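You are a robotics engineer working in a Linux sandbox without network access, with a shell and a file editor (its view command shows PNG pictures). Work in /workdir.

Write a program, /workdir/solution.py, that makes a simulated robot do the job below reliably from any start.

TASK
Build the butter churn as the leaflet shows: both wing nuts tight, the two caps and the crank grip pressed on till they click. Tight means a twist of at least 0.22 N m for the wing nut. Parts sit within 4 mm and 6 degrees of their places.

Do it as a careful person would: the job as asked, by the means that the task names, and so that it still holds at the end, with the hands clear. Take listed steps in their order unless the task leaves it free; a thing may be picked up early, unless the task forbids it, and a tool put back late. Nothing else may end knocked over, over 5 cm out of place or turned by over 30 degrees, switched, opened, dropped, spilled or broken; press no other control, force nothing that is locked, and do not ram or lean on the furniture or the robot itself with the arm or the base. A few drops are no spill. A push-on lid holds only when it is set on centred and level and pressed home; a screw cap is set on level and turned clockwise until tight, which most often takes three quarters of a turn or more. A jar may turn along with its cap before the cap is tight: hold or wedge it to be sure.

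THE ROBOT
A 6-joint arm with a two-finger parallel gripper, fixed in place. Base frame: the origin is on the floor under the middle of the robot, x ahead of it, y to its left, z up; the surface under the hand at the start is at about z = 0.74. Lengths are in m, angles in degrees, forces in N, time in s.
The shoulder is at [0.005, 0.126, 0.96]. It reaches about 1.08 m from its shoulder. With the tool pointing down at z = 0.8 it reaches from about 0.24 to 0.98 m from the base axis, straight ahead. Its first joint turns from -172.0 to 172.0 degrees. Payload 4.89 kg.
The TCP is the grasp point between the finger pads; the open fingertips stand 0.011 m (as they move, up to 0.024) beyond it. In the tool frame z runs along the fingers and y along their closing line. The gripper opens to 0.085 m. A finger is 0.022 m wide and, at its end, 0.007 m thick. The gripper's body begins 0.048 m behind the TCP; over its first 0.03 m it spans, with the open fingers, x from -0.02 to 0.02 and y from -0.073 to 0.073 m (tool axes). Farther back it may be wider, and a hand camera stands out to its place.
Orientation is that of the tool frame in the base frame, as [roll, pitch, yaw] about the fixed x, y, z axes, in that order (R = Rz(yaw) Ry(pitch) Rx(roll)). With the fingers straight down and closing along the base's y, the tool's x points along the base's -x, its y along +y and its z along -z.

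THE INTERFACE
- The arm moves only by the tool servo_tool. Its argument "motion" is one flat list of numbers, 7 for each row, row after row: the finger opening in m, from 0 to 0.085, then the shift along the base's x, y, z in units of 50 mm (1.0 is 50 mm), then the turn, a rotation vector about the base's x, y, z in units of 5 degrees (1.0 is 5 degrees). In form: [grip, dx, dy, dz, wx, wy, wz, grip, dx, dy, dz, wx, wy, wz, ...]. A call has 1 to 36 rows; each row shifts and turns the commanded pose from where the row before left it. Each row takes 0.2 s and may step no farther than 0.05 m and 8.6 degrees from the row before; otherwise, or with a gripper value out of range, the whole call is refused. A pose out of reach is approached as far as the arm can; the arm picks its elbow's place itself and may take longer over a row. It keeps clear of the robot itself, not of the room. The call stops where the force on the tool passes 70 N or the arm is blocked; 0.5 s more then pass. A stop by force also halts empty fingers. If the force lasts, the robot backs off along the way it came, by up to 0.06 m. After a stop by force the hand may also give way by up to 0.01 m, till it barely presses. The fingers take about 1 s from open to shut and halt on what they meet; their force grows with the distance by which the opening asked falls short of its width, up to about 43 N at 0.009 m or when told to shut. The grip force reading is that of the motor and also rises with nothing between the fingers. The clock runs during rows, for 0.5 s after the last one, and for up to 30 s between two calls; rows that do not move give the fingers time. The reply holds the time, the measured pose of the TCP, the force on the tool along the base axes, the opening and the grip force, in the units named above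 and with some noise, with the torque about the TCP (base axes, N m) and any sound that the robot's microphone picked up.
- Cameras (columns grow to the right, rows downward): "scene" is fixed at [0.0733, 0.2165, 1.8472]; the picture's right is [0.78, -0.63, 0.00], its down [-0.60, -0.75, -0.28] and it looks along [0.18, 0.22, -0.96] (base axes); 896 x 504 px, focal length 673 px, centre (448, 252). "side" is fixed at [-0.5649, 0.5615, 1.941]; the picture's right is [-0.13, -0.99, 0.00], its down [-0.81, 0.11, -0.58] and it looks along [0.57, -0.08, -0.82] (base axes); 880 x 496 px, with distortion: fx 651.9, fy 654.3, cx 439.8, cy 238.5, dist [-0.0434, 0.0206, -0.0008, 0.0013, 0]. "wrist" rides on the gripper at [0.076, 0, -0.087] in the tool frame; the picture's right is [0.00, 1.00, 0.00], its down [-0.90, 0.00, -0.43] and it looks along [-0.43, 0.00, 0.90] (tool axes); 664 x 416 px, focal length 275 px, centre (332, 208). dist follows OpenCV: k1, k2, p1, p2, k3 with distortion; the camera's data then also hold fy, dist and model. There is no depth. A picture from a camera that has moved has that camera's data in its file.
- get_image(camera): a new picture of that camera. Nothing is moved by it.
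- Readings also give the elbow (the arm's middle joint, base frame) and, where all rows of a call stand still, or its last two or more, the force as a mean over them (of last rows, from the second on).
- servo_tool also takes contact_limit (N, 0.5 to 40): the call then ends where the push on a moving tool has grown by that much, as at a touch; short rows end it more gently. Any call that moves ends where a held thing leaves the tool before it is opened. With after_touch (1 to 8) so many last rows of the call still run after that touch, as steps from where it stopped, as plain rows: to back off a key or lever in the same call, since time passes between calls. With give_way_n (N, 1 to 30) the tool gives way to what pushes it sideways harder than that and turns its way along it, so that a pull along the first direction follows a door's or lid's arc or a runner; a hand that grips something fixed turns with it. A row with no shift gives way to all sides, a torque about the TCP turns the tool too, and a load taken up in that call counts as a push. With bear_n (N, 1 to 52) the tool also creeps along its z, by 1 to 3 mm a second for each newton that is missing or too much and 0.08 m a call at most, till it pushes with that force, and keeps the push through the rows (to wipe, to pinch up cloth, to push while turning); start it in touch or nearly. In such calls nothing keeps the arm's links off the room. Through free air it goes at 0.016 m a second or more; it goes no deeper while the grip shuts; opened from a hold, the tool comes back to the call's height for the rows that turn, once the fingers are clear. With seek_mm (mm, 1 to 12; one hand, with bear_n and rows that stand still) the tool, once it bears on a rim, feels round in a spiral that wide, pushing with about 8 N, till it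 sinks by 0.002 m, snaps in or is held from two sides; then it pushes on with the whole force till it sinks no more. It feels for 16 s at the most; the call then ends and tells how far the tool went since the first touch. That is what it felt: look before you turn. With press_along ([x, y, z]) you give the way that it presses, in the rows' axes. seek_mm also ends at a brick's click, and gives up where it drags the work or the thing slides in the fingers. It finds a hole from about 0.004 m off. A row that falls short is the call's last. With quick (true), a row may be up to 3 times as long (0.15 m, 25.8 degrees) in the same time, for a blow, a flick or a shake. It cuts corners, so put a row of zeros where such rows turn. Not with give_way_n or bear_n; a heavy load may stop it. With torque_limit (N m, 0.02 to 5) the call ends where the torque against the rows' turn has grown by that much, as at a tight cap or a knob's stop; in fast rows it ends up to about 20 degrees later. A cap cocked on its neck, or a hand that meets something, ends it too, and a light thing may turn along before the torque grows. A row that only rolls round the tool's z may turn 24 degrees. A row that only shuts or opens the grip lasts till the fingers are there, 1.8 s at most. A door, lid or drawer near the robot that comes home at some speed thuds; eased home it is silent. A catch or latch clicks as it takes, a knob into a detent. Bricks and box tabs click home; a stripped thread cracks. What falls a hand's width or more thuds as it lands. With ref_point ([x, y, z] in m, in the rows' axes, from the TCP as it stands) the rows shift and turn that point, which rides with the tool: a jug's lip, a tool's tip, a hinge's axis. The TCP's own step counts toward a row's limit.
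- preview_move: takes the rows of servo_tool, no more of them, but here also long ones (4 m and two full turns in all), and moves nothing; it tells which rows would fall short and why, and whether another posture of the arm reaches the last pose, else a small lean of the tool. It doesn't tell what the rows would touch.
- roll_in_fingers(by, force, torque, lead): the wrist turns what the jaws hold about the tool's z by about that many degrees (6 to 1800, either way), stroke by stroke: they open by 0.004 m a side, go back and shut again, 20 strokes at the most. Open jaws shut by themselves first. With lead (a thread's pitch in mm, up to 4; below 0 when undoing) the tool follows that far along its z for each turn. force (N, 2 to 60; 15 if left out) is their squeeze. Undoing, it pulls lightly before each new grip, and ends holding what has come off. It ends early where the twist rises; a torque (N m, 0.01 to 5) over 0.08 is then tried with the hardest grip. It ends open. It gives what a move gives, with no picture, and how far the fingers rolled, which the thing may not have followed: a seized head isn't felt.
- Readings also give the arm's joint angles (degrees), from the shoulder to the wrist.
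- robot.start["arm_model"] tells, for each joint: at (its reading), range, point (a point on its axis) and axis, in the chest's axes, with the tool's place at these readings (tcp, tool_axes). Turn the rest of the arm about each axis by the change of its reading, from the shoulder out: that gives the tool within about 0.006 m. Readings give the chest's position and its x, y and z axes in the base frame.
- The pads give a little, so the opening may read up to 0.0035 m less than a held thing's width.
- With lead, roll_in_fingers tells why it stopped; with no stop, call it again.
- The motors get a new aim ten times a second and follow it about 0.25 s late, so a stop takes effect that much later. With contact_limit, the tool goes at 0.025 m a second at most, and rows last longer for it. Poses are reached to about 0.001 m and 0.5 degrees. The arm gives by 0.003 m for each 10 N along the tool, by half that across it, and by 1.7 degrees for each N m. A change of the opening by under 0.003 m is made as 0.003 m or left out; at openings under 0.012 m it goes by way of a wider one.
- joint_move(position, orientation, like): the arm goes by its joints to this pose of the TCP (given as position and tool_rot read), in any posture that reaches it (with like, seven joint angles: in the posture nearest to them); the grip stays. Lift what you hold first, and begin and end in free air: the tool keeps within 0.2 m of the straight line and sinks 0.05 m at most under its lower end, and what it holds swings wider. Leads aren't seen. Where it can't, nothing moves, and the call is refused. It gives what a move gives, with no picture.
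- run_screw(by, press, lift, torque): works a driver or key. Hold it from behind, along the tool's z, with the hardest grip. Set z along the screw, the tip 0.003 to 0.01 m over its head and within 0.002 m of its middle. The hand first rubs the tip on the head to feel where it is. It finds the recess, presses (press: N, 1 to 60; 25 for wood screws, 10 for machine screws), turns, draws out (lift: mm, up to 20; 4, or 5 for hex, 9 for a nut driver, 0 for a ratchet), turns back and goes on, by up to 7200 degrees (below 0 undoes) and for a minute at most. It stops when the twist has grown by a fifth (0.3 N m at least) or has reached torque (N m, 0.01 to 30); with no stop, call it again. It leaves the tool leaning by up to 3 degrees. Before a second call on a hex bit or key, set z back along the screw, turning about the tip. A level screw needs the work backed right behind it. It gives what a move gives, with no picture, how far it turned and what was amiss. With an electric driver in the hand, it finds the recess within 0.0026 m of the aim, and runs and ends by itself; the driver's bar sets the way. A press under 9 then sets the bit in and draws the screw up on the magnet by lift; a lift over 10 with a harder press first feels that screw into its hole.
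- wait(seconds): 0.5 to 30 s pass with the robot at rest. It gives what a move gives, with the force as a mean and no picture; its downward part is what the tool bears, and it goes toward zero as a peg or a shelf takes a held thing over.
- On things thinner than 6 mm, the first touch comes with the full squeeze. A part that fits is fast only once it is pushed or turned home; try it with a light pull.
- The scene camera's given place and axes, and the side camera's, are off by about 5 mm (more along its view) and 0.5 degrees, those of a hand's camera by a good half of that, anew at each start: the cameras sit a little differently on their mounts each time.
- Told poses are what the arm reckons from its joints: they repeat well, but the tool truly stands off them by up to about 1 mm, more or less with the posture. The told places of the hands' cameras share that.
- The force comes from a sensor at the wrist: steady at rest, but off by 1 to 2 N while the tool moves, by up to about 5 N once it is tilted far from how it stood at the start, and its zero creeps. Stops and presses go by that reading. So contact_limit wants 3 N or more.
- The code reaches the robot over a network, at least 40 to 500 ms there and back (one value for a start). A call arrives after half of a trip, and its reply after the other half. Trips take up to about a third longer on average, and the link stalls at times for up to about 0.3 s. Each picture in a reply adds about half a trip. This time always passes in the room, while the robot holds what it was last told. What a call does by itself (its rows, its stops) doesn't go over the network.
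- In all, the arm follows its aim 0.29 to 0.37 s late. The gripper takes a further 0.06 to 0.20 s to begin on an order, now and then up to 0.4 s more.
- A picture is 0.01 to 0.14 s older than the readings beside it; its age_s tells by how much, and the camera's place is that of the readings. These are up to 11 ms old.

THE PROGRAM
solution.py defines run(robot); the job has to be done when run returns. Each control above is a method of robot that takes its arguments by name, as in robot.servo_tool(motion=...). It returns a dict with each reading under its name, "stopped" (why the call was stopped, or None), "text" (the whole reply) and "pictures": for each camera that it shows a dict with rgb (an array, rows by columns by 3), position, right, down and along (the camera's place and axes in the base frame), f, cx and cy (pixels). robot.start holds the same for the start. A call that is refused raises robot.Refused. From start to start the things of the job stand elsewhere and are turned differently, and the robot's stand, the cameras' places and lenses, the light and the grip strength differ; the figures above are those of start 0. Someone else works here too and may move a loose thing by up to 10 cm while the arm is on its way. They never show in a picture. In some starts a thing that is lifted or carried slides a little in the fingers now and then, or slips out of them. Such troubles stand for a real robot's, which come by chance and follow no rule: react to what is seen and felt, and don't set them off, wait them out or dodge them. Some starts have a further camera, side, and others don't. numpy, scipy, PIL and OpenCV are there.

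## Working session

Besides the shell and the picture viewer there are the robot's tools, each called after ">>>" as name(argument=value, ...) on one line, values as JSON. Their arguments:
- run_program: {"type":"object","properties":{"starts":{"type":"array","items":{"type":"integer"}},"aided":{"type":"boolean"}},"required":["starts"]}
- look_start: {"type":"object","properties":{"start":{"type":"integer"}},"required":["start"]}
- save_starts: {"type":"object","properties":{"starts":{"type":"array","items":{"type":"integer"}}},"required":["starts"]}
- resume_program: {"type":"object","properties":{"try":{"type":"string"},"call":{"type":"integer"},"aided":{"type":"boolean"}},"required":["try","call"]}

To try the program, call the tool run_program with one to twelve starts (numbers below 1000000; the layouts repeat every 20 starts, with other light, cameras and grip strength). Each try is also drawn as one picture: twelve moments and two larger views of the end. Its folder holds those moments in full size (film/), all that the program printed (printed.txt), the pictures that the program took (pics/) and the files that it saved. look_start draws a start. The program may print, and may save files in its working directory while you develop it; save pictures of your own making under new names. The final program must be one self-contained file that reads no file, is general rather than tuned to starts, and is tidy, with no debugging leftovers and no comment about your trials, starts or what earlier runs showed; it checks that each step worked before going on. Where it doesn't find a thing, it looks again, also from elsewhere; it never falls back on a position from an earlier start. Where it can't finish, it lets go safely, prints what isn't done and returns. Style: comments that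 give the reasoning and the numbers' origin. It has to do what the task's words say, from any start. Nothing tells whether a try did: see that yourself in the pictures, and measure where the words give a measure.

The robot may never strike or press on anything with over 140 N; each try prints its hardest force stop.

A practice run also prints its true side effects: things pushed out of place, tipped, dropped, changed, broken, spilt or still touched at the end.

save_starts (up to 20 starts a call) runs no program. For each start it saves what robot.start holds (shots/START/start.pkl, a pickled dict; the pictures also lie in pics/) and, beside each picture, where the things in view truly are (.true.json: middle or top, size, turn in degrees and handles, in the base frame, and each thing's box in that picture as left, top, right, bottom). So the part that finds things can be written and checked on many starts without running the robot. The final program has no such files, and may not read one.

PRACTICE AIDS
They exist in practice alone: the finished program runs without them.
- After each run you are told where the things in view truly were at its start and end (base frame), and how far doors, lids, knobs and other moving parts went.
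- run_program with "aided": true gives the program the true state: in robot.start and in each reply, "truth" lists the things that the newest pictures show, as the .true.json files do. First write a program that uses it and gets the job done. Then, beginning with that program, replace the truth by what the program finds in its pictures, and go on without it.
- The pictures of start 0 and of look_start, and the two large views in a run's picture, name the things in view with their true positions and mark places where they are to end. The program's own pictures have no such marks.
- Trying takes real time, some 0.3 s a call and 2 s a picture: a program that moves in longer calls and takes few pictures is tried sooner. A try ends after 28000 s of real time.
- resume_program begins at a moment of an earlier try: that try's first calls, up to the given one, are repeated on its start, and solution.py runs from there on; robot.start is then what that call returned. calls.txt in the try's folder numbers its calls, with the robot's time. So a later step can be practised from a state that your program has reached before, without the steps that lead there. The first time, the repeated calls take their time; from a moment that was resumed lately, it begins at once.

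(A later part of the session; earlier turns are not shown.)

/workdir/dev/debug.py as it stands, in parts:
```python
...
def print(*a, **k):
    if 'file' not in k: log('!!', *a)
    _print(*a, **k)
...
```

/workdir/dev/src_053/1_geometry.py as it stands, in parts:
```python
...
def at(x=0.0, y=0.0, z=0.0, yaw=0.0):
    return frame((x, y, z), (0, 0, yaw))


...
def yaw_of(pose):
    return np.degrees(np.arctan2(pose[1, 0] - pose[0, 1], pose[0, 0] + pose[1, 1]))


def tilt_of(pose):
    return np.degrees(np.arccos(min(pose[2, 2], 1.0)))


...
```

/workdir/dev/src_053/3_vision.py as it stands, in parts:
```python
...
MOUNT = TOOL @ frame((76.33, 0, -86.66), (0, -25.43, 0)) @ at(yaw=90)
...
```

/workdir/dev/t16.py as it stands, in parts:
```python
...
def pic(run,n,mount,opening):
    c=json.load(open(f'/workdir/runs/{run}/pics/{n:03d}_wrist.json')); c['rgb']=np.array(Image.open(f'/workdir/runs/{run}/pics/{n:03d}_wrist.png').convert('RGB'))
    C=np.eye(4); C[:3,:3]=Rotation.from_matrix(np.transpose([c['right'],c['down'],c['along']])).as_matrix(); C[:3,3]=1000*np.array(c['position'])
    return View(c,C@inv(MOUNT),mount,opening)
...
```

>>> run_program(starts=[700,701,702,703,704,705,706,707,708,709,710,711])

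```text
start 700: the program ran to its end; ended at 1179 s after 557 calls; force stops 0; side effects: none; picture: runs/053_start700/film.png
truly, at the start (base frame, m): churn stand middle [0.273, 0.418, 0.83], turned -34.0 degrees; rubber seat middle [0.174, 0.703, 0.754], turned -31.0 degrees; churn pot middle [0.042, 0.778, 0.796], turned -31.0 degrees; square shaft middle [0.098, 0.51, 0.83], turned -31.0 degrees; wooden dasher middle [0.035, 0.56, 0.754], turned -31.0 degrees; wooden dasher middle [0.114, 0.613, 0.754], turned -31.0 degrees; wooden spacer middle [0.359, 0.209, 0.754], turned -43.0 degrees; splash lid middle [-0.044, 0.642, 0.754], turned -31.0 degrees; churn bridge middle [0.587, 0.285, 0.777], turned -43.0 degrees; flanged bush middle [0.403, 0.256, 0.75], turned -43.0 degrees; small gear middle [0.41, 0.161, 0.756], turned -43.0 degrees; thrust washer middle [0.454, 0.209, 0.754], turned -43.0 degrees; crank wheel middle [0.519, 0.08, 0.761], turned -43.0 degrees; wing nut middle [0.458, 0.308, 0.753], turned 27.0 degrees; wing nut middle [0.51, 0.273, 0.753], turned 27.0 degrees; shaft cap middle [0.506, 0.181, 0.751], turned -43.0 degrees
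truly, at the end (base frame, m): churn stand middle [0.273, 0.418, 0.83], turned -35.0 degrees; rubber seat middle [0.273, 0.418, 0.766], turned -165.0 degrees; churn pot middle [0.273, 0.417, 0.821], turned -105.0 degrees; square shaft middle [0.273, 0.418, 0.859], turned -124.0 degrees; wooden dasher middle [0.273, 0.418, 0.845], turned -35.0 degrees; wooden dasher middle [0.273, 0.418, 0.805], turned -35.0 degrees; wooden spacer middle [0.273, 0.417, 0.825], turned -16.0 degrees; splash lid middle [0.273, 0.417, 0.878], turned -65.0 degrees; churn bridge middle [0.259, 0.398, 0.921], turned -34.0 degrees; flanged bush middle [0.273, 0.419, 0.906], turned -32.0 degrees; small gear middle [0.274, 0.419, 0.924], turned -34.0 degrees; thrust washer middle [0.244, 0.375, 0.91], turned -13.0 degrees; crank wheel middle [0.244, 0.375, 0.929], turned -34.0 degrees; wing nut middle [0.203, 0.466, 0.917], turned 132.0 degrees; wing nut middle [0.343, 0.369, 0.917], turned 132.0 degrees; shaft cap middle [0.274, 0.418, 0.944], turned -3.0 degrees
The flanged bush: it has moved.
The flanged bush is no longer where it was.
The churn is built.

start 701: the program ran to its end; ended at 1200 s after 554 calls; force stops 0; side effects: none; picture: runs/053_start701/film.png
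truly, at the start (base frame, m): churn stand middle [0.343, 0.44, 0.83], turned -44.0 degrees; rubber seat middle [0.248, 0.658, 0.754], turned -42.0 degrees; churn pot middle [0.133, 0.757, 0.796], turned -42.0 degrees; square shaft middle [0.136, 0.483, 0.83], turned -42.0 degrees; wooden dasher middle [0.084, 0.544, 0.754], turned -42.0 degrees; wooden dasher middle [0.172, 0.581, 0.754], turned -42.0 degrees; wooden spacer middle [0.41, 0.19, 0.754], turned -40.0 degrees; splash lid middle [0.023, 0.641, 0.754], turned -42.0 degrees; churn bridge middle [0.74, 0.284, 0.776], turned 59.0 degrees; flanged bush middle [0.452, 0.24, 0.75], turned -40.0 degrees; small gear middle [0.464, 0.145, 0.756], turned -40.0 degrees; thrust washer middle [0.506, 0.195, 0.754], turned -40.0 degrees; crank wheel middle [0.577, 0.07, 0.761], turned -40.0 degrees; wing nut middle [0.504, 0.294, 0.753], turned 30.0 degrees; wing nut middle [0.558, 0.262, 0.753], turned 30.0 degrees; shaft cap middle [0.559, 0.17, 0.751], turned -40.0 degrees
truly, at the end (base frame, m): churn stand middle [0.342, 0.44, 0.83], turned -44.0 degrees; rubber seat middle [0.342, 0.439, 0.766], turned 174.0 degrees; churn pot middle [0.342, 0.439, 0.821], turned -127.0 degrees; square shaft middle [0.342, 0.439, 0.859], turned -133.0 degrees; wooden dasher middle [0.342, 0.439, 0.845], turned -47.0 degrees; wooden dasher middle [0.342, 0.439, 0.805], turned -45.0 degrees; wooden spacer middle [0.342, 0.439, 0.825], turned 30.0 degrees; splash lid middle [0.342, 0.439, 0.878], turned -86.0 degrees; churn bridge middle [0.325, 0.421, 0.921], turned -44.0 degrees; flanged bush middle [0.343, 0.439, 0.906], turned 24.0 degrees; small gear middle [0.343, 0.439, 0.924], turned -43.0 degrees; thrust washer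 middle [0.306, 0.401, 0.91], turned -56.0 degrees; crank wheel middle [0.306, 0.402, 0.929], turned -44.0 degrees; wing nut middle [0.404, 0.381, 0.917], turned 117.0 degrees; wing nut middle [0.281, 0.499, 0.917], turned 122.0 degrees; shaft cap middle [0.342, 0.439, 0.944], turned -9.0 degrees
The spacer: it has moved.
The spacer is no longer where it was.
The churn is built.

start 702: the program ran to its end; ended at 744 s after 312 calls; force stops 0; side effects: none; picture: runs/053_start702/film.png
truly, at the start (base frame, m): churn stand middle [0.55, 0.506, 0.83], turned -48.0 degrees; rubber seat middle [0.426, 0.688, 0.754], turned -45.0 degrees; churn pot middle [0.315, 0.792, 0.796], turned -45.0 degrees; square shaft middle [0.306, 0.518, 0.83], turned -45.0 degrees; wooden dasher middle [0.257, 0.582, 0.754], turned -45.0 degrees; wooden dasher middle [0.346, 0.615, 0.754], turned -45.0 degrees; wooden spacer middle [0.607, 0.254, 0.754], turned -51.0 degrees; splash lid middle [0.2, 0.681, 0.754], turned -45.0 degrees; churn bridge middle [0.849, 0.371, 0.777], turned 152.0 degrees; flanged bush middle [0.657, 0.295, 0.75], turned -51.0 degrees; small gear middle [0.652, 0.2, 0.756], turned -51.0 degrees; thrust washer middle [0.702, 0.241, 0.754], turned -51.0 degrees; crank wheel middle [0.749, 0.105, 0.761], turned -51.0 degrees; wing nut middle [0.719, 0.339, 0.753], turned 19.0 degrees; wing nut middle [0.766, 0.297, 0.753], turned 19.0 degrees; shaft cap middle [0.75, 0.206, 0.751], turned -51.0 degrees
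truly, at the end (base frame, m): churn stand middle [0.55, 0.506, 0.83], turned -48.0 degrees; rubber seat middle [0.55, 0.507, 0.766], turned 169.0 degrees; churn pot middle [0.55, 0.506, 0.821], turned -118.0 degrees; square shaft middle [0.55, 0.505, 0.859], turned -139.0 degrees; wooden dasher middle [0.55, 0.505, 0.845], turned -49.0 degrees; wooden dasher middle [0.55, 0.505, 0.805], turned -48.0 degrees; wooden spacer middle [0.55, 0.505, 0.825], turned -22.0 degrees; splash lid middle [0.551, 0.505, 0.878], turned -76.0 degrees; churn bridge middle [0.531, 0.491, 0.921], turned -48.0 degrees; flanged bush middle [0.543, 0.52, 0.914], turned 60.0 degrees; small gear middle [0.652, 0.2, 0.756], turned -51.0 degrees; thrust washer middle [0.511, 0.472, 0.91], turned -36.0 degrees; crank wheel middle [0.749, 0.105, 0.761], turned -51.0 degrees; wing nut middle [0.719, 0.339, 0.753], turned 19.0 degrees; wing nut middle [0.766, 0.297, 0.753], turned 19.0 degrees; shaft cap middle [0.75, 0.206, 0.751], turned -51.0 degrees
The flanged bush: a move was cut short (stopped in row 7: the held thing left the tool; the commanded pose is now the measured one).
The flanged bush: it was not felt to go home.
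The flanged bush: the fingers met something on their way down.
The flanged bush: the fingers met something on their way down.
The flanged bush: the fingers met something on their way down.
The flanged bush: the fingers met something on their way down.
Given up: the flanged bush could not be built in. Not built in: flanged bush, wing nut, wing nut, small gear, crank wheel, black cap, yellow cap, crank grip.

start 703: the program ran to its end; ended at 1338 s after 571 calls; force stops 0; side effects: none; picture: runs/053_start703/film.png
truly, at the start (base frame, m): churn stand middle [0.474, 0.486, 0.83], turned -49.0 degrees; rubber seat middle [0.397, 0.726, 0.754], turned -43.0 degrees; churn pot middle [0.254, 0.824, 0.796], turned 136.0 degrees; square shaft middle [0.281, 0.553, 0.83], turned -43.0 degrees; wooden dasher middle [0.23, 0.616, 0.754], turned -43.0 degrees; wooden dasher middle [0.319, 0.651, 0.754], turned -43.0 degrees; wooden spacer middle [0.557, 0.317, 0.754], turned -52.0 degrees; splash lid middle [0.171, 0.713, 0.754], turned -43.0 degrees; churn bridge middle [0.855, 0.362, 0.777], turned 142.0 degrees; flanged bush middle [0.609, 0.357, 0.75], turned -52.0 degrees; small gear middle [0.6, 0.262, 0.756], turned -52.0 degrees; thrust washer middle [0.652, 0.302, 0.754], turned -52.0 degrees; crank wheel middle [0.695, 0.164, 0.761], turned -52.0 degrees; wing nut middle [0.671, 0.399, 0.753], turned 18.0 degrees; wing nut middle [0.717, 0.356, 0.753], turned 18.0 degrees; shaft cap middle [0.698, 0.266, 0.751], turned -52.0 degrees
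truly, at the end (base frame, m): churn stand middle [0.474, 0.486, 0.83], turned -49.0 degrees; rubber seat middle [0.474, 0.486, 0.766], turned -88.0 degrees; churn pot middle [0.474, 0.487, 0.821], turned 65.0 degrees; square shaft middle [0.474, 0.486, 0.859], turned -140.0 degrees; wooden dasher middle [0.474, 0.486, 0.845], turned -49.0 degrees; wooden dasher middle [0.474, 0.487, 0.805], turned -46.0 degrees; wooden spacer middle [0.474, 0.487, 0.825], turned -37.0 degrees; splash lid middle [0.475, 0.487, 0.878], turned -72.0 degrees; churn bridge middle [0.455, 0.47, 0.921], turned -49.0 degrees; flanged bush middle [0.475, 0.486, 0.906], turned -120.0 degrees; small gear middle [0.475, 0.486, 0.924], turned -50.0 degrees; thrust washer middle [0.435, 0.452, 0.91], turned -39.0 degrees; crank wheel middle [0.435, 0.452, 0.929], turned -48.0 degrees; wing nut middle [0.53, 0.422, 0.917], turned 110.0 degrees; wing nut middle [0.418, 0.55, 0.917], turned 116.0 degrees; shaft cap middle [0.474, 0.486, 0.944], turned -26.0 degrees
The wing nut: a move was cut short (stopped in row 6: the held thing left the tool; the commanded pose is now the measured one).
The churn is built.

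start 704: the program ran to its end; ended at 1303 s after 556 calls; force stops 0; side effects: none; picture: runs/053_start704/film.png
truly, at the start (base frame, m): churn stand middle [0.457, 0.466, 0.83], turned -49.0 degrees; rubber seat middle [0.373, 0.73, 0.754], turned -37.0 degrees; churn pot middle [0.249, 0.818, 0.796], turned -37.0 degrees; square shaft middle [0.277, 0.546, 0.83], turned -37.0 degrees; wooden dasher middle [0.219, 0.602, 0.754], turned -37.0 degrees; wooden dasher middle [0.304, 0.647, 0.754], turned -37.0 degrees; wooden spacer middle [0.548, 0.235, 0.754], turned -45.0 degrees; splash lid middle [0.15, 0.693, 0.754], turned -37.0 degrees; churn bridge middle [0.779, 0.303, 0.777], turned -45.0 degrees; flanged bush middle [0.594, 0.281, 0.75], turned -45.0 degrees; small gear middle [0.598, 0.186, 0.756], turned -45.0 degrees; thrust washer middle [0.644, 0.232, 0.754], turned -45.0 degrees; crank wheel middle [0.703, 0.101, 0.761], turned -45.0 degrees; wing nut middle [0.651, 0.331, 0.753], turned 25.0 degrees; wing nut middle [0.702, 0.294, 0.753], turned 25.0 degrees; shaft cap middle [0.695, 0.202, 0.751], turned -45.0 degrees
truly, at the end (base frame, m): churn stand middle [0.456, 0.465, 0.83], turned -49.0 degrees; rubber seat middle [0.456, 0.466, 0.766], turned 174.0 degrees; churn pot middle [0.457, 0.465, 0.821], turned -111.0 degrees; square shaft middle [0.456, 0.466, 0.859], turned -139.0 degrees; wooden dasher middle [0.456, 0.465, 0.805], turned -48.0 degrees; wooden dasher middle [0.456, 0.465, 0.845], turned -48.0 degrees; wooden spacer middle [0.456, 0.465, 0.825], turned -14.0 degrees; splash lid middle [0.457, 0.465, 0.878], turned -71.0 degrees; churn bridge middle [0.438, 0.449, 0.921], turned -49.0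 degrees; flanged bush middle [0.457, 0.466, 0.906], turned 10.0 degrees; small gear middle [0.457, 0.466, 0.924], turned -49.0 degrees; thrust washer middle [0.418, 0.431, 0.91], turned -31.0 degrees; crank wheel middle [0.417, 0.431, 0.929], turned -49.0 degrees; wing nut middle [0.513, 0.402, 0.917], turned 111.0 degrees; wing nut middle [0.4, 0.529, 0.917], turned 113.0 degrees; shaft cap middle [0.456, 0.466, 0.944], turned -20.0 degrees
The crank wheel: it won't go onto its seat.
The churn is built.

start 705: the program ran to its end; ended at 1277 s after 555 calls; force stops 0; side effects: none; picture: runs/053_start705/film.png
truly, at the start (base frame, m): churn stand middle [0.439, 0.519, 0.83], turned -29.0 degrees; rubber seat middle [0.332, 0.738, 0.754], turned -42.0 degrees; churn pot middle [0.215, 0.866, 0.796], turned -43.0 degrees; square shaft middle [0.22, 0.563, 0.83], turned -42.0 degrees; wooden dasher middle [0.167, 0.624, 0.754], turned -42.0 degrees; wooden dasher middle [0.255, 0.662, 0.754], turned -42.0 degrees; wooden spacer middle [0.49, 0.279, 0.754], turned -52.0 degrees; splash lid middle [0.106, 0.721, 0.754], turned -42.0 degrees; churn bridge middle [0.8, 0.362, 0.773], turned 144.0 degrees; flanged bush middle [0.541, 0.319, 0.75], turned -52.0 degrees; small gear middle [0.533, 0.224, 0.756], turned -52.0 degrees; thrust washer middle [0.585, 0.264, 0.754], turned -52.0 degrees; crank wheel middle [0.628, 0.127, 0.761], turned -52.0 degrees; wing nut middle [0.604, 0.362, 0.753], turned 18.0 degrees; wing nut middle [0.65, 0.319, 0.753], turned 18.0 degrees; shaft cap middle [0.632, 0.229, 0.751], turned -52.0 degrees
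truly, at the end (base frame, m): churn stand middle [0.439, 0.519, 0.83], turned -29.0 degrees; rubber seat middle [0.439, 0.519, 0.766], turned -172.0 degrees; churn pot middle [0.439, 0.519, 0.821], turned -113.0 degrees; square shaft middle [0.439, 0.519, 0.859], turned -119.0 degrees; wooden dasher middle [0.439, 0.52, 0.845], turned -30.0 degrees; wooden dasher middle [0.439, 0.519, 0.805], turned -29.0 degrees; wooden spacer middle [0.439, 0.519, 0.825], turned 17.0 degrees; splash lid middle [0.439, 0.519, 0.878], turned -52.0 degrees; churn bridge middle [0.427, 0.498, 0.921], turned -29.0 degrees; flanged bush middle [0.439, 0.52, 0.906], turned 44.0 degrees; small gear middle [0.439, 0.52, 0.924], turned -29.0 degrees; thrust washer middle [0.413, 0.475, 0.91], turned -18.0 degrees; crank wheel middle [0.414, 0.474, 0.929], turned -28.0 degrees; wing nut middle [0.364, 0.56, 0.917], turned 129.0 degrees; wing nut middle [0.513, 0.478, 0.917], turned 136.0 degrees; shaft cap middle [0.439, 0.52, 0.944], turned -7.0 degrees
The churn is built.

start 706: the program ran to its end; ended at 1175 s after 545 calls; force stops 0; side effects: none; picture: runs/053_start706/film.png
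truly, at the start (base frame, m): churn stand middle [0.448, 0.403, 0.83], turned -49.0 degrees; rubber seat middle [0.356, 0.617, 0.754], turned -45.0 degrees; churn pot middle [0.258, 0.728, 0.796], turned -9.0 degrees; square shaft middle [0.235, 0.448, 0.83], turned -45.0 degrees; wooden dasher middle [0.186, 0.511, 0.754], turned -45.0 degrees; wooden dasher middle [0.276, 0.544, 0.754], turned -45.0 degrees; wooden spacer middle [0.546, 0.161, 0.754], turned -39.0 degrees; splash lid middle [0.129, 0.61, 0.754], turned -45.0 degrees; churn bridge middle [0.769, 0.251, 0.777], turned -39.0 degrees; flanged bush middle [0.587, 0.211, 0.75], turned -39.0 degrees; small gear middle [0.6, 0.116, 0.756], turned -39.0 degrees; thrust washer middle [0.641, 0.167, 0.754], turned -39.0 degrees; crank wheel middle [0.714, 0.042, 0.761], turned -39.0 degrees; wing nut middle [0.639, 0.266, 0.753], turned 31.0 degrees; wing nut middle [0.693, 0.234, 0.753], turned 31.0 degrees; shaft cap middle [0.695, 0.142, 0.751], turned -39.0 degrees
truly, at the end (base frame, m): churn stand middle [0.448, 0.403, 0.83], turned -49.0 degrees; rubber seat middle [0.448, 0.403, 0.766], turned 179.0 degrees; churn pot middle [0.448, 0.402, 0.821], turned -83.0 degrees; square shaft middle [0.448, 0.402, 0.859], turned -140.0 degrees; wooden dasher middle [0.448, 0.403, 0.845], turned -49.0 degrees; wooden dasher middle [0.448, 0.402, 0.805], turned -50.0 degrees; wooden spacer middle [0.448, 0.402, 0.825], turned -26.0 degrees; splash lid middle [0.449, 0.402, 0.878], turned -79.0 degrees; churn bridge middle [0.429, 0.386, 0.921], turned -49.0 degrees; flanged bush middle [0.448, 0.403, 0.906], turned 19.0 degrees; small gear middle [0.448, 0.403, 0.924], turned -50.0 degrees; thrust washer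 middle [0.408, 0.368, 0.91], turned -42.0 degrees; crank wheel middle [0.409, 0.369, 0.929], turned -48.0 degrees; wing nut middle [0.503, 0.338, 0.917], turned 105.0 degrees; wing nut middle [0.393, 0.468, 0.917], turned 101.0 degrees; shaft cap middle [0.448, 0.402, 0.944], turned -16.0 degrees
The churn is built.

start 707: the program ran to its end; ended at 1225 s after 554 calls; force stops 0; side effects: none; picture: runs/053_start707/film.png
truly, at the start (base frame, m): churn stand middle [0.263, 0.489, 0.83], turned -50.0 degrees; rubber seat middle [0.188, 0.774, 0.754], turned -36.0 degrees; churn pot middle [0.062, 0.86, 0.796], turned -36.0 degrees; square shaft middle [0.096, 0.588, 0.83], turned -36.0 degrees; wooden dasher middle [0.037, 0.643, 0.754], turned -36.0 degrees; wooden dasher middle [0.12, 0.69, 0.754], turned -36.0 degrees; wooden spacer middle [0.323, 0.282, 0.754], turned -48.0 degrees; splash lid middle [-0.034, 0.732, 0.754], turned -36.0 degrees; churn bridge middle [0.577, 0.429, 0.777], turned 150.0 degrees; flanged bush middle [0.371, 0.325, 0.75], turned -48.0 degrees; small gear middle [0.369, 0.23, 0.756], turned -48.0 degrees; thrust washer middle [0.418, 0.273, 0.754], turned -48.0 degrees; crank wheel middle [0.47, 0.139, 0.761], turned -48.0 degrees; wing nut middle [0.431, 0.371, 0.753], turned 22.0 degrees; wing nut middle [0.479, 0.331, 0.753], turned 22.0 degrees; shaft cap middle [0.467, 0.24, 0.751], turned -48.0 degrees
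truly, at the end (base frame, m): churn stand middle [0.263, 0.488, 0.83], turned -50.0 degrees; rubber seat middle [0.263, 0.488, 0.766], turned 174.0 degrees; churn pot middle [0.263, 0.488, 0.821], turned -126.0 degrees; square shaft middle [0.263, 0.488, 0.859], turned -140.0 degrees; wooden dasher middle [0.262, 0.488, 0.845], turned -50.0 degrees; wooden dasher middle [0.262, 0.488, 0.805], turned -49.0 degrees; wooden spacer middle [0.263, 0.488, 0.825], turned -38.0 degrees; splash lid middle [0.262, 0.488, 0.878], turned -84.0 degrees; churn bridge middle [0.244, 0.472, 0.921], turned -50.0 degrees; flanged bush middle [0.263, 0.488, 0.906], turned -116.0 degrees; small gear middle [0.263, 0.488, 0.924], turned -50.0 degrees; thrust washer middle [0.223, 0.455, 0.91], turned -35.0 degrees; crank wheel middle [0.223, 0.455, 0.929], turned -51.0 degrees; wing nut middle [0.209, 0.554, 0.917], turned 113.0 degrees; wing nut middle [0.317, 0.423, 0.917], turned 113.0 degrees; shaft cap middle [0.263, 0.488, 0.944], turned -39.0 degrees
The churn is built.

start 708: the program ran to its end; ended at 1312 s after 588 calls; force stops 0; side effects: none; picture: runs/053_start708/film.png
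truly, at the start (base frame, m): churn stand middle [0.278, 0.528, 0.83], turned -50.0 degrees; rubber seat middle [0.214, 0.759, 0.754], turned -45.0 degrees; churn pot middle [0.095, 0.878, 0.796], turned 180.0 degrees; square shaft middle [0.094, 0.589, 0.83], turned -45.0 degrees; wooden dasher middle [0.045, 0.653, 0.754], turned -45.0 degrees; wooden dasher middle [0.134, 0.686, 0.754], turned -45.0 degrees; wooden spacer middle [0.395, 0.275, 0.754], turned -38.0 degrees; splash lid middle [-0.012, 0.752, 0.754], turned -45.0 degrees; churn bridge middle [0.657, 0.428, 0.777], turned 122.0 degrees; flanged bush middle [0.434, 0.326, 0.75], turned -38.0 degrees; small gear middle [0.45, 0.232, 0.756], turned -38.0 degrees; thrust washer middle [0.49, 0.284, 0.754], turned -38.0 degrees; crank wheel middle [0.566, 0.161, 0.761], turned -38.0 degrees; wing nut middle [0.484, 0.383, 0.753], turned 32.0 degrees; wing nut middle [0.539, 0.353, 0.753], turned 32.0 degrees; shaft cap middle [0.544, 0.261, 0.751], turned -38.0 degrees
truly, at the end (base frame, m): churn stand middle [0.277, 0.528, 0.83], turned -50.0 degrees; rubber seat middle [0.277, 0.528, 0.766], turned -179.0 degrees; churn pot middle [0.277, 0.527, 0.821], turned 89.0 degrees; square shaft middle [0.277, 0.527, 0.859], turned -141.0 degrees; wooden dasher middle [0.276, 0.527, 0.845], turned -52.0 degrees; wooden dasher middle [0.276, 0.528, 0.805], turned -50.0 degrees; wooden spacer middle [0.276, 0.528, 0.825], turned -33.0 degrees; splash lid middle [0.277, 0.527, 0.878], turned -95.0 degrees; churn bridge middle [0.258, 0.511, 0.921], turned -50.0 degrees; flanged bush middle [0.277, 0.528, 0.906], turned 19.0 degrees; small gear middle [0.277, 0.528, 0.924], turned -51.0 degrees; thrust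 washer middle [0.238, 0.494, 0.91], turned -28.0 degrees; crank wheel middle [0.237, 0.494, 0.929], turned -50.0 degrees; wing nut middle [0.222, 0.593, 0.917], turned 118.0 degrees; wing nut middle [0.332, 0.463, 0.917], turned 116.0 degrees; shaft cap middle [0.277, 0.528, 0.944], turned -27.0 degrees
The bridge: a move was cut short (stopped in row 8: the held thing left the tool; the commanded pose is now the measured one).
The flanged bush: a move was cut short (stopped in row 5: the held thing left the tool; the commanded pose is now the measured one).
The churn is built.

start 709: the program ran to its end; ended at 1311 s after 546 calls; force stops 0; side effects: none; picture: runs/053_start709/film.png
truly, at the start (base frame, m): churn stand middle [0.445, 0.439, 0.83], turned -38.0 degrees; rubber seat middle [0.35, 0.701, 0.754], turned -41.0 degrees; churn pot middle [0.237, 0.789, 0.796], turned -56.0 degrees; square shaft middle [0.242, 0.523, 0.83], turned -41.0 degrees; wooden dasher middle [0.188, 0.583, 0.754], turned -41.0 degrees; wooden dasher middle [0.276, 0.623, 0.754], turned -41.0 degrees; wooden spacer middle [0.499, 0.234, 0.754], turned -45.0 degrees; splash lid middle [0.125, 0.678, 0.754], turned -41.0 degrees; churn bridge middle [0.791, 0.292, 0.777], turned -39.0 degrees; flanged bush middle [0.545, 0.28, 0.75], turned -45.0 degrees; small gear middle [0.548, 0.185, 0.756], turned -45.0 degrees; thrust washer middle [0.594, 0.231, 0.754], turned -45.0 degrees; crank wheel middle [0.654, 0.1, 0.761], turned -45.0 degrees; wing nut middle [0.602, 0.33, 0.753], turned 25.0 degrees; wing nut middle [0.652, 0.293, 0.753], turned 25.0 degrees; shaft cap middle [0.645, 0.201, 0.751], turned -45.0 degrees
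truly, at the end (base frame, m): churn stand middle [0.445, 0.44, 0.83], turned -38.0 degrees; rubber seat middle [0.445, 0.44, 0.766], turned -179.0 degrees; churn pot middle [0.445, 0.439, 0.821], turned -120.0 degrees; square shaft middle [0.445, 0.439, 0.859], turned -129.0 degrees; wooden dasher middle [0.444, 0.439, 0.805], turned -39.0 degrees; wooden dasher middle [0.445, 0.439, 0.845], turned -38.0 degrees; wooden spacer middle [0.445, 0.439, 0.825], turned -31.0 degrees; splash lid middle [0.445, 0.439, 0.878], turned -60.0 degrees; churn bridge middle [0.43, 0.42, 0.921], turned -38.0 degrees; flanged bush middle [0.445, 0.439, 0.906], turned 22.0 degrees; small gear middle [0.445, 0.439, 0.924], turned -39.0 degrees; thrust washer middle [0.414, 0.399, 0.91], turned -17.0 degrees; crank wheel middle [0.413, 0.399, 0.929], turned -37.0 degrees; wing nut middle [0.512, 0.387, 0.917], turned 128.0 degrees; wing nut middle [0.378, 0.492, 0.917], turned 124.0 degrees; shaft cap middle [0.445, 0.439, 0.944], turned -9.0 degrees
The churn is built.

start 710: the program ran to its end; ended at 1340 s after 578 calls; force stops 2, the hardest at 121 N; side effects: none; picture: runs/053_start710/film.png
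truly, at the start (base frame, m): churn stand middle [0.407, 0.358, 0.83], turned -35.0 degrees; rubber seat middle [0.32, 0.582, 0.754], turned -45.0 degrees; churn pot middle [0.209, 0.686, 0.796], turned -45.0 degrees; square shaft middle [0.2, 0.412, 0.83], turned -45.0 degrees; wooden dasher middle [0.151, 0.476, 0.754], turned -45.0 degrees; wooden dasher middle [0.24, 0.509, 0.754], turned -45.0 degrees; wooden spacer middle [0.489, 0.112, 0.754], turned -40.0 degrees; splash lid middle [0.094, 0.575, 0.754], turned -45.0 degrees; churn bridge middle [0.781, 0.21, 0.777], turned 142.0 degrees; flanged bush middle [0.531, 0.161, 0.75], turned -40.0 degrees; small gear middle [0.543, 0.066, 0.756], turned -40.0 degrees; thrust washer middle [0.585, 0.116, 0.754], turned -40.0 degrees; crank wheel middle [0.655, -0.01, 0.761], turned -40.0 degrees; wing nut middle [0.584, 0.215, 0.753], turned 30.0 degrees; wing nut middle [0.637, 0.183, 0.753], turned 30.0 degrees; shaft cap middle [0.638, 0.09, 0.751], turned -40.0 degrees
truly, at the end (base frame, m): churn stand middle [0.407, 0.358, 0.83], turned -35.0 degrees; rubber seat middle [0.406, 0.358, 0.766], turned -164.0 degrees; churn pot middle [0.407, 0.359, 0.821], turned -101.0 degrees; square shaft middle [0.406, 0.359, 0.859], turned -124.0 degrees; wooden dasher middle [0.407, 0.358, 0.845], turned -37.0 degrees; wooden dasher middle [0.406, 0.359, 0.805], turned -34.0 degrees; wooden spacer middle [0.407, 0.359, 0.825], turned -26.0 degrees; splash lid middle [0.407, 0.359, 0.878], turned -64.0 degrees; churn bridge middle [0.393, 0.337, 0.921], turned -35.0 degrees; flanged bush middle [0.407, 0.358, 0.906], turned 33.0 degrees; small gear middle [0.407, 0.358, 0.924], turned -33.0 degrees; thrust washer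 middle [0.378, 0.315, 0.91], turned -48.0 degrees; crank wheel middle [0.378, 0.315, 0.929], turned -34.0 degrees; wing nut middle [0.477, 0.31, 0.917], turned 129.0 degrees; wing nut middle [0.337, 0.407, 0.917], turned -68.0 degrees; shaft cap middle [0.407, 0.359, 0.944], turned -1.0 degrees
The rubber seat: the hand met something on its way down.
The rubber seat: the hand met something on its way down.
The rubber seat: the hand met something on its way down.
The churn is built.

start 711: the program ran to its end; ended at 1232 s after 551 calls; force stops 0; side effects: none; picture: runs/053_start711/film.png
truly, at the start (base frame, m): churn stand middle [0.457, 0.49, 0.83], turned -41.0 degrees; rubber seat middle [0.375, 0.728, 0.754], turned -40.0 degrees; churn pot middle [0.256, 0.823, 0.796], turned -40.0 degrees; square shaft middle [0.269, 0.549, 0.83], turned -40.0 degrees; wooden dasher middle [0.215, 0.609, 0.754], turned -40.0 degrees; wooden dasher middle [0.301, 0.649, 0.754], turned -40.0 degrees; wooden spacer middle [0.486, 0.245, 0.754], turned -47.0 degrees; splash lid middle [0.15, 0.703, 0.754], turned -40.0 degrees; churn bridge middle [0.807, 0.338, 0.774], turned 177.0 degrees; flanged bush middle [0.534, 0.29, 0.75], turned -47.0 degrees; small gear middle [0.534, 0.194, 0.756], turned -47.0 degrees; thrust washer middle [0.582, 0.239, 0.754], turned -47.0 degrees; crank wheel middle [0.638, 0.106, 0.761], turned -47.0 degrees; wing nut middle [0.592, 0.338, 0.753], turned 23.0 degrees; wing nut middle [0.642, 0.299, 0.753], turned 23.0 degrees; shaft cap middle [0.632, 0.208, 0.751], turned -47.0 degrees
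truly, at the end (base frame, m): churn stand middle [0.457, 0.49, 0.83], turned -41.0 degrees; rubber seat middle [0.457, 0.49, 0.766], turned 178.0 degrees; churn pot middle [0.458, 0.49, 0.821], turned -107.0 degrees; square shaft middle [0.458, 0.49, 0.859], turned -132.0 degrees; wooden dasher middle [0.457, 0.49, 0.845], turned -43.0 degrees; wooden dasher middle [0.457, 0.49, 0.805], turned -44.0 degrees; wooden spacer middle [0.457, 0.491, 0.825], turned -10.0 degrees; splash lid middle [0.458, 0.49, 0.878], turned -65.0 degrees; churn bridge middle [0.441, 0.472, 0.921], turned -41.0 degrees; flanged bush middle [0.458, 0.491, 0.906], turned 7.0 degrees; small gear middle [0.458, 0.491, 0.924], turned -43.0 degrees; thrust washer middle [0.423, 0.452, 0.91], turned -33.0 degrees; crank wheel middle [0.423, 0.452, 0.929], turned -41.0 degrees; wing nut middle [0.394, 0.546, 0.917], turned 124.0 degrees; wing nut middle [0.521, 0.434, 0.917], turned 125.0 degrees; shaft cap middle [0.458, 0.49, 0.944], turned -14.0 degrees
The churn is built.
```

```bash
cd /workdir; sed -n 18,70p runs/053_start710/calls.txt | cut -c1-160; ls runs/053_start710/pics | sed -n 10,40p | tr '\n' ' '; cat src/4_arm.py
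```

```text
18 37.1 s servo_tool
19 37.2 s get_image
20 39.8 s servo_tool
21 39.9 s get_image
22 76.4 s servo_tool
23 76.5 s get_image
24 79.7 s servo_tool
25 85.0 s servo_tool
26 85.1 s get_image
27 87.1 s servo_tool
28 89.9 s servo_tool
29 91.8 s servo_tool
30 94.0 s servo_tool
31 94.1 s get_image
32 101.6 s servo_tool
33 101.7 s get_image
34 104.2 s servo_tool
35 112.2 s servo_tool
36 113.2 s servo_tool
37 113.3 s get_image
38 116.8 s servo_tool
39 124.8 s servo_tool
40 126.5 s servo_tool
41 127.7 s servo_tool
42 131.7 s servo_tool
43 133.7 s servo_tool
44 133.8 s get_image
45 136.3 s servo_tool
46 144.3 s servo_tool
47 145.6 s servo_tool
48 147.3 s servo_tool
49 151.1 s servo_tool
50 153.2 s servo_tool
51 153.2 s get_image
52 155.8 s servo_tool
53 163.8 s servo_tool
54 165.1 s servo_tool
55 166.3 s servo_tool
56 170.1 s servo_tool
57 176.7 s servo_tool
58 184.7 s servo_tool
59 186.1 s servo_tool
60 187.5 s servo_tool
61 190.9 s servo_tool
62 192.7 s servo_tool
63 195.8 s servo_tool
64 198.6 s servo_tool
65 198.6 s get_image
66 201.9 s servo_tool
67 207.2 s servo_tool
68 207.3 s get_image
69 209.1 s servo_tool
70 210.7 s servo_tool
006_wrist.png 009_wrist.json 009_wrist.png 011_wrist.json 011_wrist.png 014_wrist.json 014_wrist.png 016_wrist.json 016_wrist.png 019_wrist.json 019_wrist.png 021_wrist.json 021_wrist.png 024_wrist.json 024_wrist.png 026_wrist.json 026_wrist.png 029_wrist.json 029_wrist.png 033_wrist.json 033_wrist.png 039_wrist.json 039_wrist.png 042_wrist.json 042_wrist.png 047_wrist.json 047_wrist.png 056_wrist.json 056_wrist.png 065_wrist.json 065_wrist.png # --------------------------------------------------------------------------------------------- arm

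def shoulder_angle(point):
    """The first joint's angle with the TCP above `point`: its axis is at x = 60, the wrist 134 beside the arm."""
    offset = np.asarray(point)[:2] - [60, 0]
    return bearing(offset) - np.degrees(np.arcsin(min(134 / norm(offset), 1)))


def wrist_roll(hand):
    """The last joint's angle; it stops at about 170 either way."""
    return wrap(shoulder_angle(hand[:3, 3]) - yaw_of(hand))


def within_reach(hand):
    """The pose, drawn in or pushed out to where the arm reaches with the fingers about down.

    Upper arm and forearm span 817 from the shoulder at z = 960 to a wrist 242 above and 100 behind the TCP.
    Close by, the wrist would meet the robot's body; those limits are preview_move's.
    """
    wrist = apply(hand, (0, 0, 242))
    nearest = np.interp(wrist[2] - 242, [800, 900, 1020, 1110], [310, 355, 420, 435])
    place = wrist[:2] * max(nearest / norm(wrist[:2]), 1)
    farthest = np.hypot(np.sqrt(812 ** 2 - (wrist[2] - 960) ** 2) + 100, 134)
    place = [60, 0] + (place - [60, 0]) * min(farthest / norm(place - [60, 0]), 1)
    return at(*place - wrist[:2]) @ hand


def path(start, goal, pace, ease=False):
    """Poses on the straight way to `goal`, at most `pace` and 8 degrees apart, rolling the way the wrist can."""
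    swing = (shoulder_angle(goal[:3, 3]) - shoulder_angle(start[:3, 3])) - (wrist_roll(goal) - wrist_roll(start))
    leans = [turn_of(inv(level(pose)) @ pose) for pose in (start, goal)]
    count = max(norm((goal - start)[:3, 3]) / pace, (abs(swing) + norm(leans[1] - leans[0])) / 8)
    shares = np.linspace(0, 1, int(count * (1.6 if ease else 1)) + 2)[1:]
    if ease:
        shares = (1 - np.cos(np.pi * shares)) / 2
    return [at(*(start + share * (goal - start))[:3, 3], yaw_of(start) + share * swing)
            @ frame(turn=leans[0] + share * (leans[1] - leans[0])) for share in shares]


class Arm:
    """Moves the hand and keeps its latest readings."""

    def __init__(self, robot):
        self.robot, self.mount, self.opening = robot, MOUNT, OPEN
        self.clicks = 0   # push fits heard to snap on, less those heard to pop off
        self.read(robot.start)
        self.aim = self.pose   # rows add to the commanded pose, which the readings miss by up to 0.6

    def read(self, reply):
        tool = frame(1000 * np.array(reply["position"]))
        tool[:3, :3] = Rotation.from_euler("xyz", reply["tool_rot"], degrees=True).as_matrix()
        self.pose = tool @ inv(TOOL)
        self.width = 1000 * reply["gripper_width"]
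        self.stopped, self.text = reply["stopped"], reply["text"]
        heard = " ".join(line for line in self.text.splitlines() if line.startswith("heard"))
        self.clicks += heard.count("snap") - heard.count("pop")

    def run(self, poses, **limits):
        """Sends one row for each pose. Returns whether the robot cut the call short."""
        for first in range(0, len(poses), 36):
            rows, aims = [], [self.aim]
            for pose in poses[first:first + 36]:
                # The robot rounds a row to 0.1; rounding here keeps the sum of the rows known.
                shift, turn = (pose - aims[-1])[:3, 3].round(1), turn_of(pose @ inv(aims[-1])).round(1)
                rows += [self.opening / 1000, *shift / 50, *turn / 5]
                aims.append(frame(aims[-1][:3, 3] + shift, turn) @ at(*-aims[-1][:3, 3]) @ aims[-1])
            try:
                self.read(self.robot.servo_tool(motion=[float(value) for value in rows], **limits))
            except self.robot.Refused as refusal:
                raise Trouble(f"the robot refused a move ({refusal})") from refusal
            self.aim = self.pose if self.stopped or "bear_n" in limits else aims[-1]
            if self.stopped:
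                if "on the row's line" in self.text:   # after a touch, the command keeps its sideways miss
                    nearest = min(aims, key=lambda aim: norm((aim - self.pose)[:3, 3]))
                    self.aim = at(z=(self.pose - nearest)[2, 3]) @ nearest
                return True
        return False

    def move(self, *goals, pace=45):
        """Goes through free air by way of `goals`, and rests at the last so that the readings are steady."""
        for _ in range(2):   # a second time if the reckoned aim proves wrong, as it may after a push
            poses = [self.aim]
            for goal in goals:
                poses += path(poses[-1], goal, pace, ease=True) + [goal]
            if self.run([within_reach(pose) for pose in poses[1:] + [goal]]):
                raise Trouble(f"a move was cut short ({self.stopped})")
            miss = norm((self.pose - goal)[:3, 3])
            if miss < 2:
                return
            self.aim, goals = self.pose, [goal]
            if "out of reach" in self.text:   # as near as it gets: good enough for a look, and a touch is felt anyway
                return
        if miss > 4:
            raise Trouble("the arm fell short of its aim")

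    def feel(self, goal, limit, doubt=4.0):
        """Goes towards `goal` until the push has grown by `limit`. Returns how far short of it the hand stopped.

        A fingertip that meets something rigid strikes with about 4 N for each mm a second. So the hand
        goes at 15 mm a second, and at 6 over the last stretch, of length `doubt`, where it expects to touch.
        """
        way = (goal - self.aim)[:3, 3]
        near = at(*-way * min(doubt / (norm(way) + 1e-9), 1)) @ goal
        self.run(path(self.aim, near, 3) + path(near, goal, 1.2), contact_limit=limit)
        return (self.pose - goal)[2, 3]

    def lift(self, height, pace=45):
        self.move(within_reach(at(z=height) @ self.aim), pace=pace)

    def roll(self, goal, pace, about=(0, 0, 0), sink=0.0, **limits):
        """Rolls about the vertical through `about` (hand frame) until the last joint is at `goal`.

        A rising joint angle is clockwise from above. The first row stands still, and so lasts until
        the fingers are at their opening.
        """
        turn, axis = wrist_roll(self.aim) - goal, at(*apply(self.aim, about))
        return self.run([axis @ at(z=-sink * share, yaw=turn * share) @ inv(axis) @ self.aim
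                         for share in np.linspace(0, 1, int(abs(turn) / pace) + 2)], **limits)

    def set_opening(self, opening):
        self.opening = float(np.clip(opening, 0, OPEN))
        self.run([self.aim] * 3)

    def settle(self, goal, point, tolerance):
        """Brings `point` (hand frame) to within `tolerance` of where `goal` has it, in x and y.

        The arm ends each move up to 0.6 off its aim and ignores smaller corrections, but the readings
        show the miss, and it differs with each approach. So the hand steps aside and comes back.
        """
        self.move(goal)
        for turn in range(0, 12 * 137, 137):
            if norm((apply(self.pose, point) - apply(goal, point))[:2]) < tolerance * (1 + turn / 1500):
                break
            # A miss that keeps its direction is an error in the reckoned aim; a quarter of each is put down to that.
            self.aim = at(*(self.pose - self.aim)[:3, 3] / 4) @ self.aim
            self.run([at(*3 * towards(turn), 1) @ goal, goal, goal, goal])

    def look(self):
        picture = self.robot.get_image(camera="wrist")["pictures"]["wrist"]
        hand = self.pose.copy()
        # The picture's axes tell the hand's turn more finely than the readings' tenths of a degree.
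        axes = np.transpose([picture["right"], picture["down"], picture["along"]])
        hand[:3, :3] = Rotation.from_matrix(axes @ MOUNT[:3, :3].T).as_matrix()
        return View(picture, hand, self.mount, self.width)
```

View /workdir/runs/053_start710/film.png

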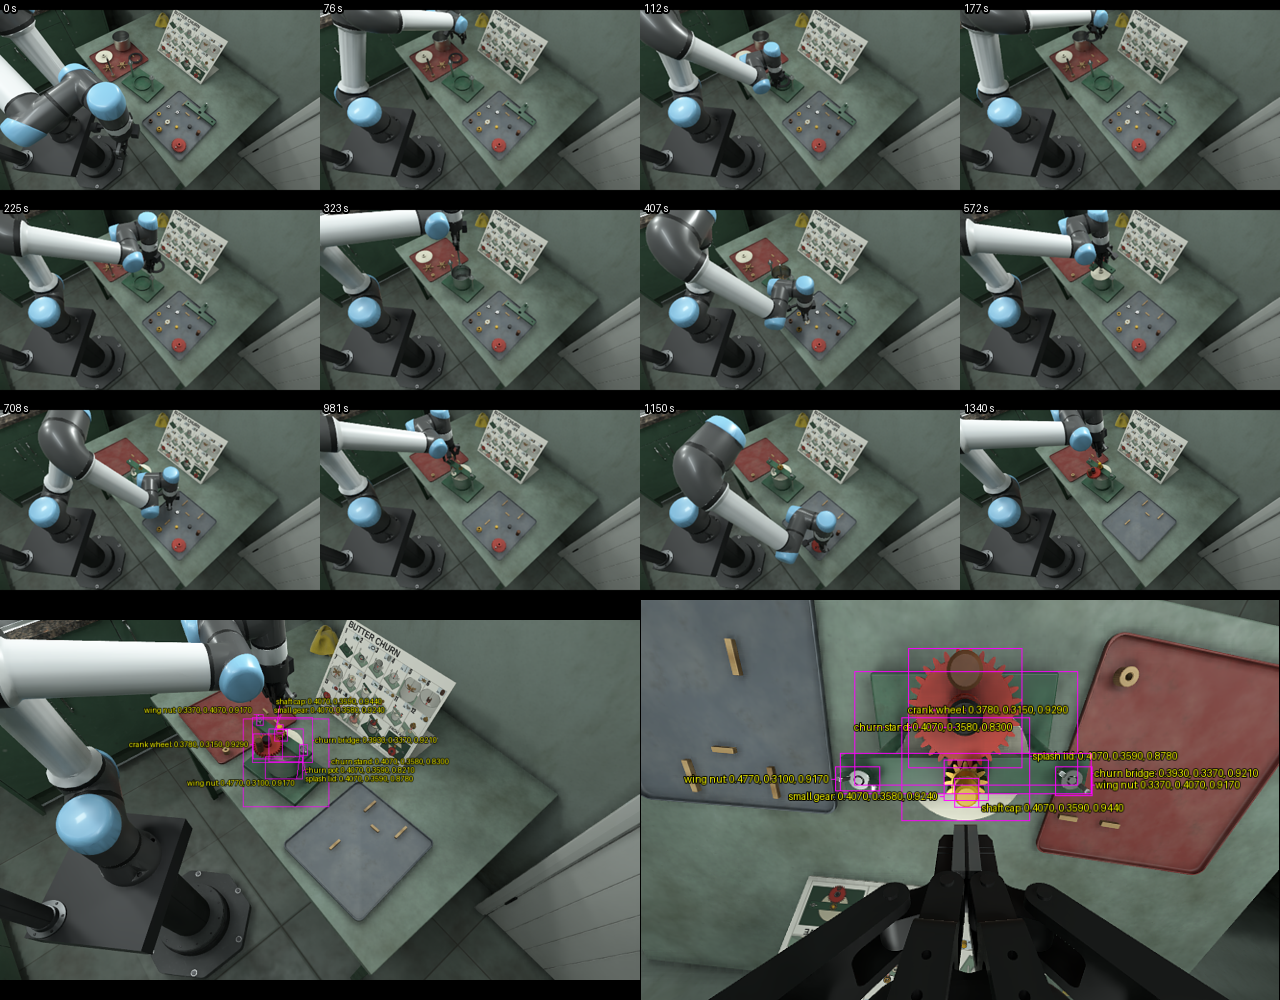

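```bash
cd /workdir/dev; cat pp.py; cat t16.py | head -20; python - <<'EOF'
from t16 import *
for n in (24,26,29,33,39,42,47,56,65):
    try:
        v=pic('053_start710',n,MOUNT,15); st=at(407,358,740,-35); h=inv(st)@v.hand; print(n,h[:3,3],round(yaw_of(h),1),round(tilt_of(h),1))
    except Exception as e: print(n,e)
EOF
ls /workdir/runs/053_start710/pics/*wrist.png | sed -n 19,28p | xargs -n1 basename | tr '\n' ' '; python pp.py 053_start710 33,39,42,47
```

```text
"""pp.py RUN n,n,.. [cols]: the run's own pictures"""
import sys,glob,numpy as np; from PIL import Image; from sheet import sheet,lab
run=glob.glob(f'/workdir/runs/{sys.argv[1]}*')[0]; fs=sorted(glob.glob(run+'/pics/*wrist.png'))
if len(sys.argv)<3: print([f.split('/')[-1][:3] for f in fs]); sys.exit()
sheet([lab(np.array(Image.open(f'{run}/pics/{int(n):03d}_wrist.png').convert('RGB')),n) for n in sys.argv[2].split(',')],2,'/workdir/dev/v.png')
from lib import *
from PIL import Image
def pic(run,n,mount,opening):
    c=json.load(open(f'/workdir/runs/{run}/pics/{n:03d}_wrist.json')); c['rgb']=np.array(Image.open(f'/workdir/runs/{run}/pics/{n:03d}_wrist.png').convert('RGB'))
    C=np.eye(4); C[:3,:3]=Rotation.from_matrix(np.transpose([c['right'],c['down'],c['along']])).as_matrix(); C[:3,3]=1000*np.array(c['position'])
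    return View(c,C@inv(MOUNT),mount,opening)
def six(T): return np.r_[T[:3, 3], turn_of(inv(level(T)) @ T)[:2], yaw_of(T)]
if __name__=='__main__':
    run='039_start411'; mount=calibrate([pic(run,n,MOUNT,85) for n in (4,6,9,11,14,16,19,21,24,26)]); print(six(inv(MOUNT)@mount))
    ims=[]; pose=at(375,728,751.5)
    for a,b,o in ((29,33,85),(47,51,31),(57,61,31),(67,71,31),(77,81,31),(87,91,31)):
        top,view=pic(run,a,mount,o),pic(run,b,mount,31)
        pose,s=best_fit(SEAT,[pose,*scan(SEAT,top,pose[2,3],pose[:2,3],15,1)],[top],(2,2,.3,0,0,3)); print(a,'find',f'{s:.2f}',six(pose))
        spread=np.array((2,2,2,0,0,0))
        for fall in (0,8): p,s=fit(SEAT,at(z=-fall)@pose,[top,view],spread,reaches=(4,3,2,2)); print('   ',fall,f'{s:.2f}',six(p))
        p,s=best_fit(SEAT,[at(z=-f)@pose for f in (0,8)],[top,view],spread,reaches=(4,3,2,2))
        q,s2=fit(SEAT,p,[view],spread/4,reaches=(2,2)); print('    alone',f'{s2:.2f}',six(q))
        q2,s3=fit(SEAT,p,[view],(2,2,2,3,3,0),reaches=(5,3,2,2)); print('    free ',f'{s3:.2f}',six(q2))
        if a in (29,47): ims+=[crop(top,[(SEAT,p,())],330),crop(view,[(SEAT,q,())],330)]
    sheet(ims,4,'v.png')
24 [377.01 -86.38 283.66] 90.4 0.2
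26 [ 207.22 -127.35  283.99] 90.4 0.2
29 [-204.5   174.74  143.06] 94.8 0.2
33 [-165.41  156.62   45.97] 125.0 0.1
39 [-165.58  156.88   56.17] 125.0 0.1
42 [ 74.81   5.58 217.5 ] 5.3 0.1
47 [  2.41 -44.11  62.73] 5.3 0.8
56 [ 74.18   6.11 224.15] 5.2 0.3
65 [ 74.46   6.38 223.03] 5.3 0.4
083_wrist.png 086_wrist.png 093_wrist.png 096_wrist.png 100_wrist.png 106_wrist.png 108_wrist.png 111_wrist.png 113_wrist.png 118_wrist.png 
```

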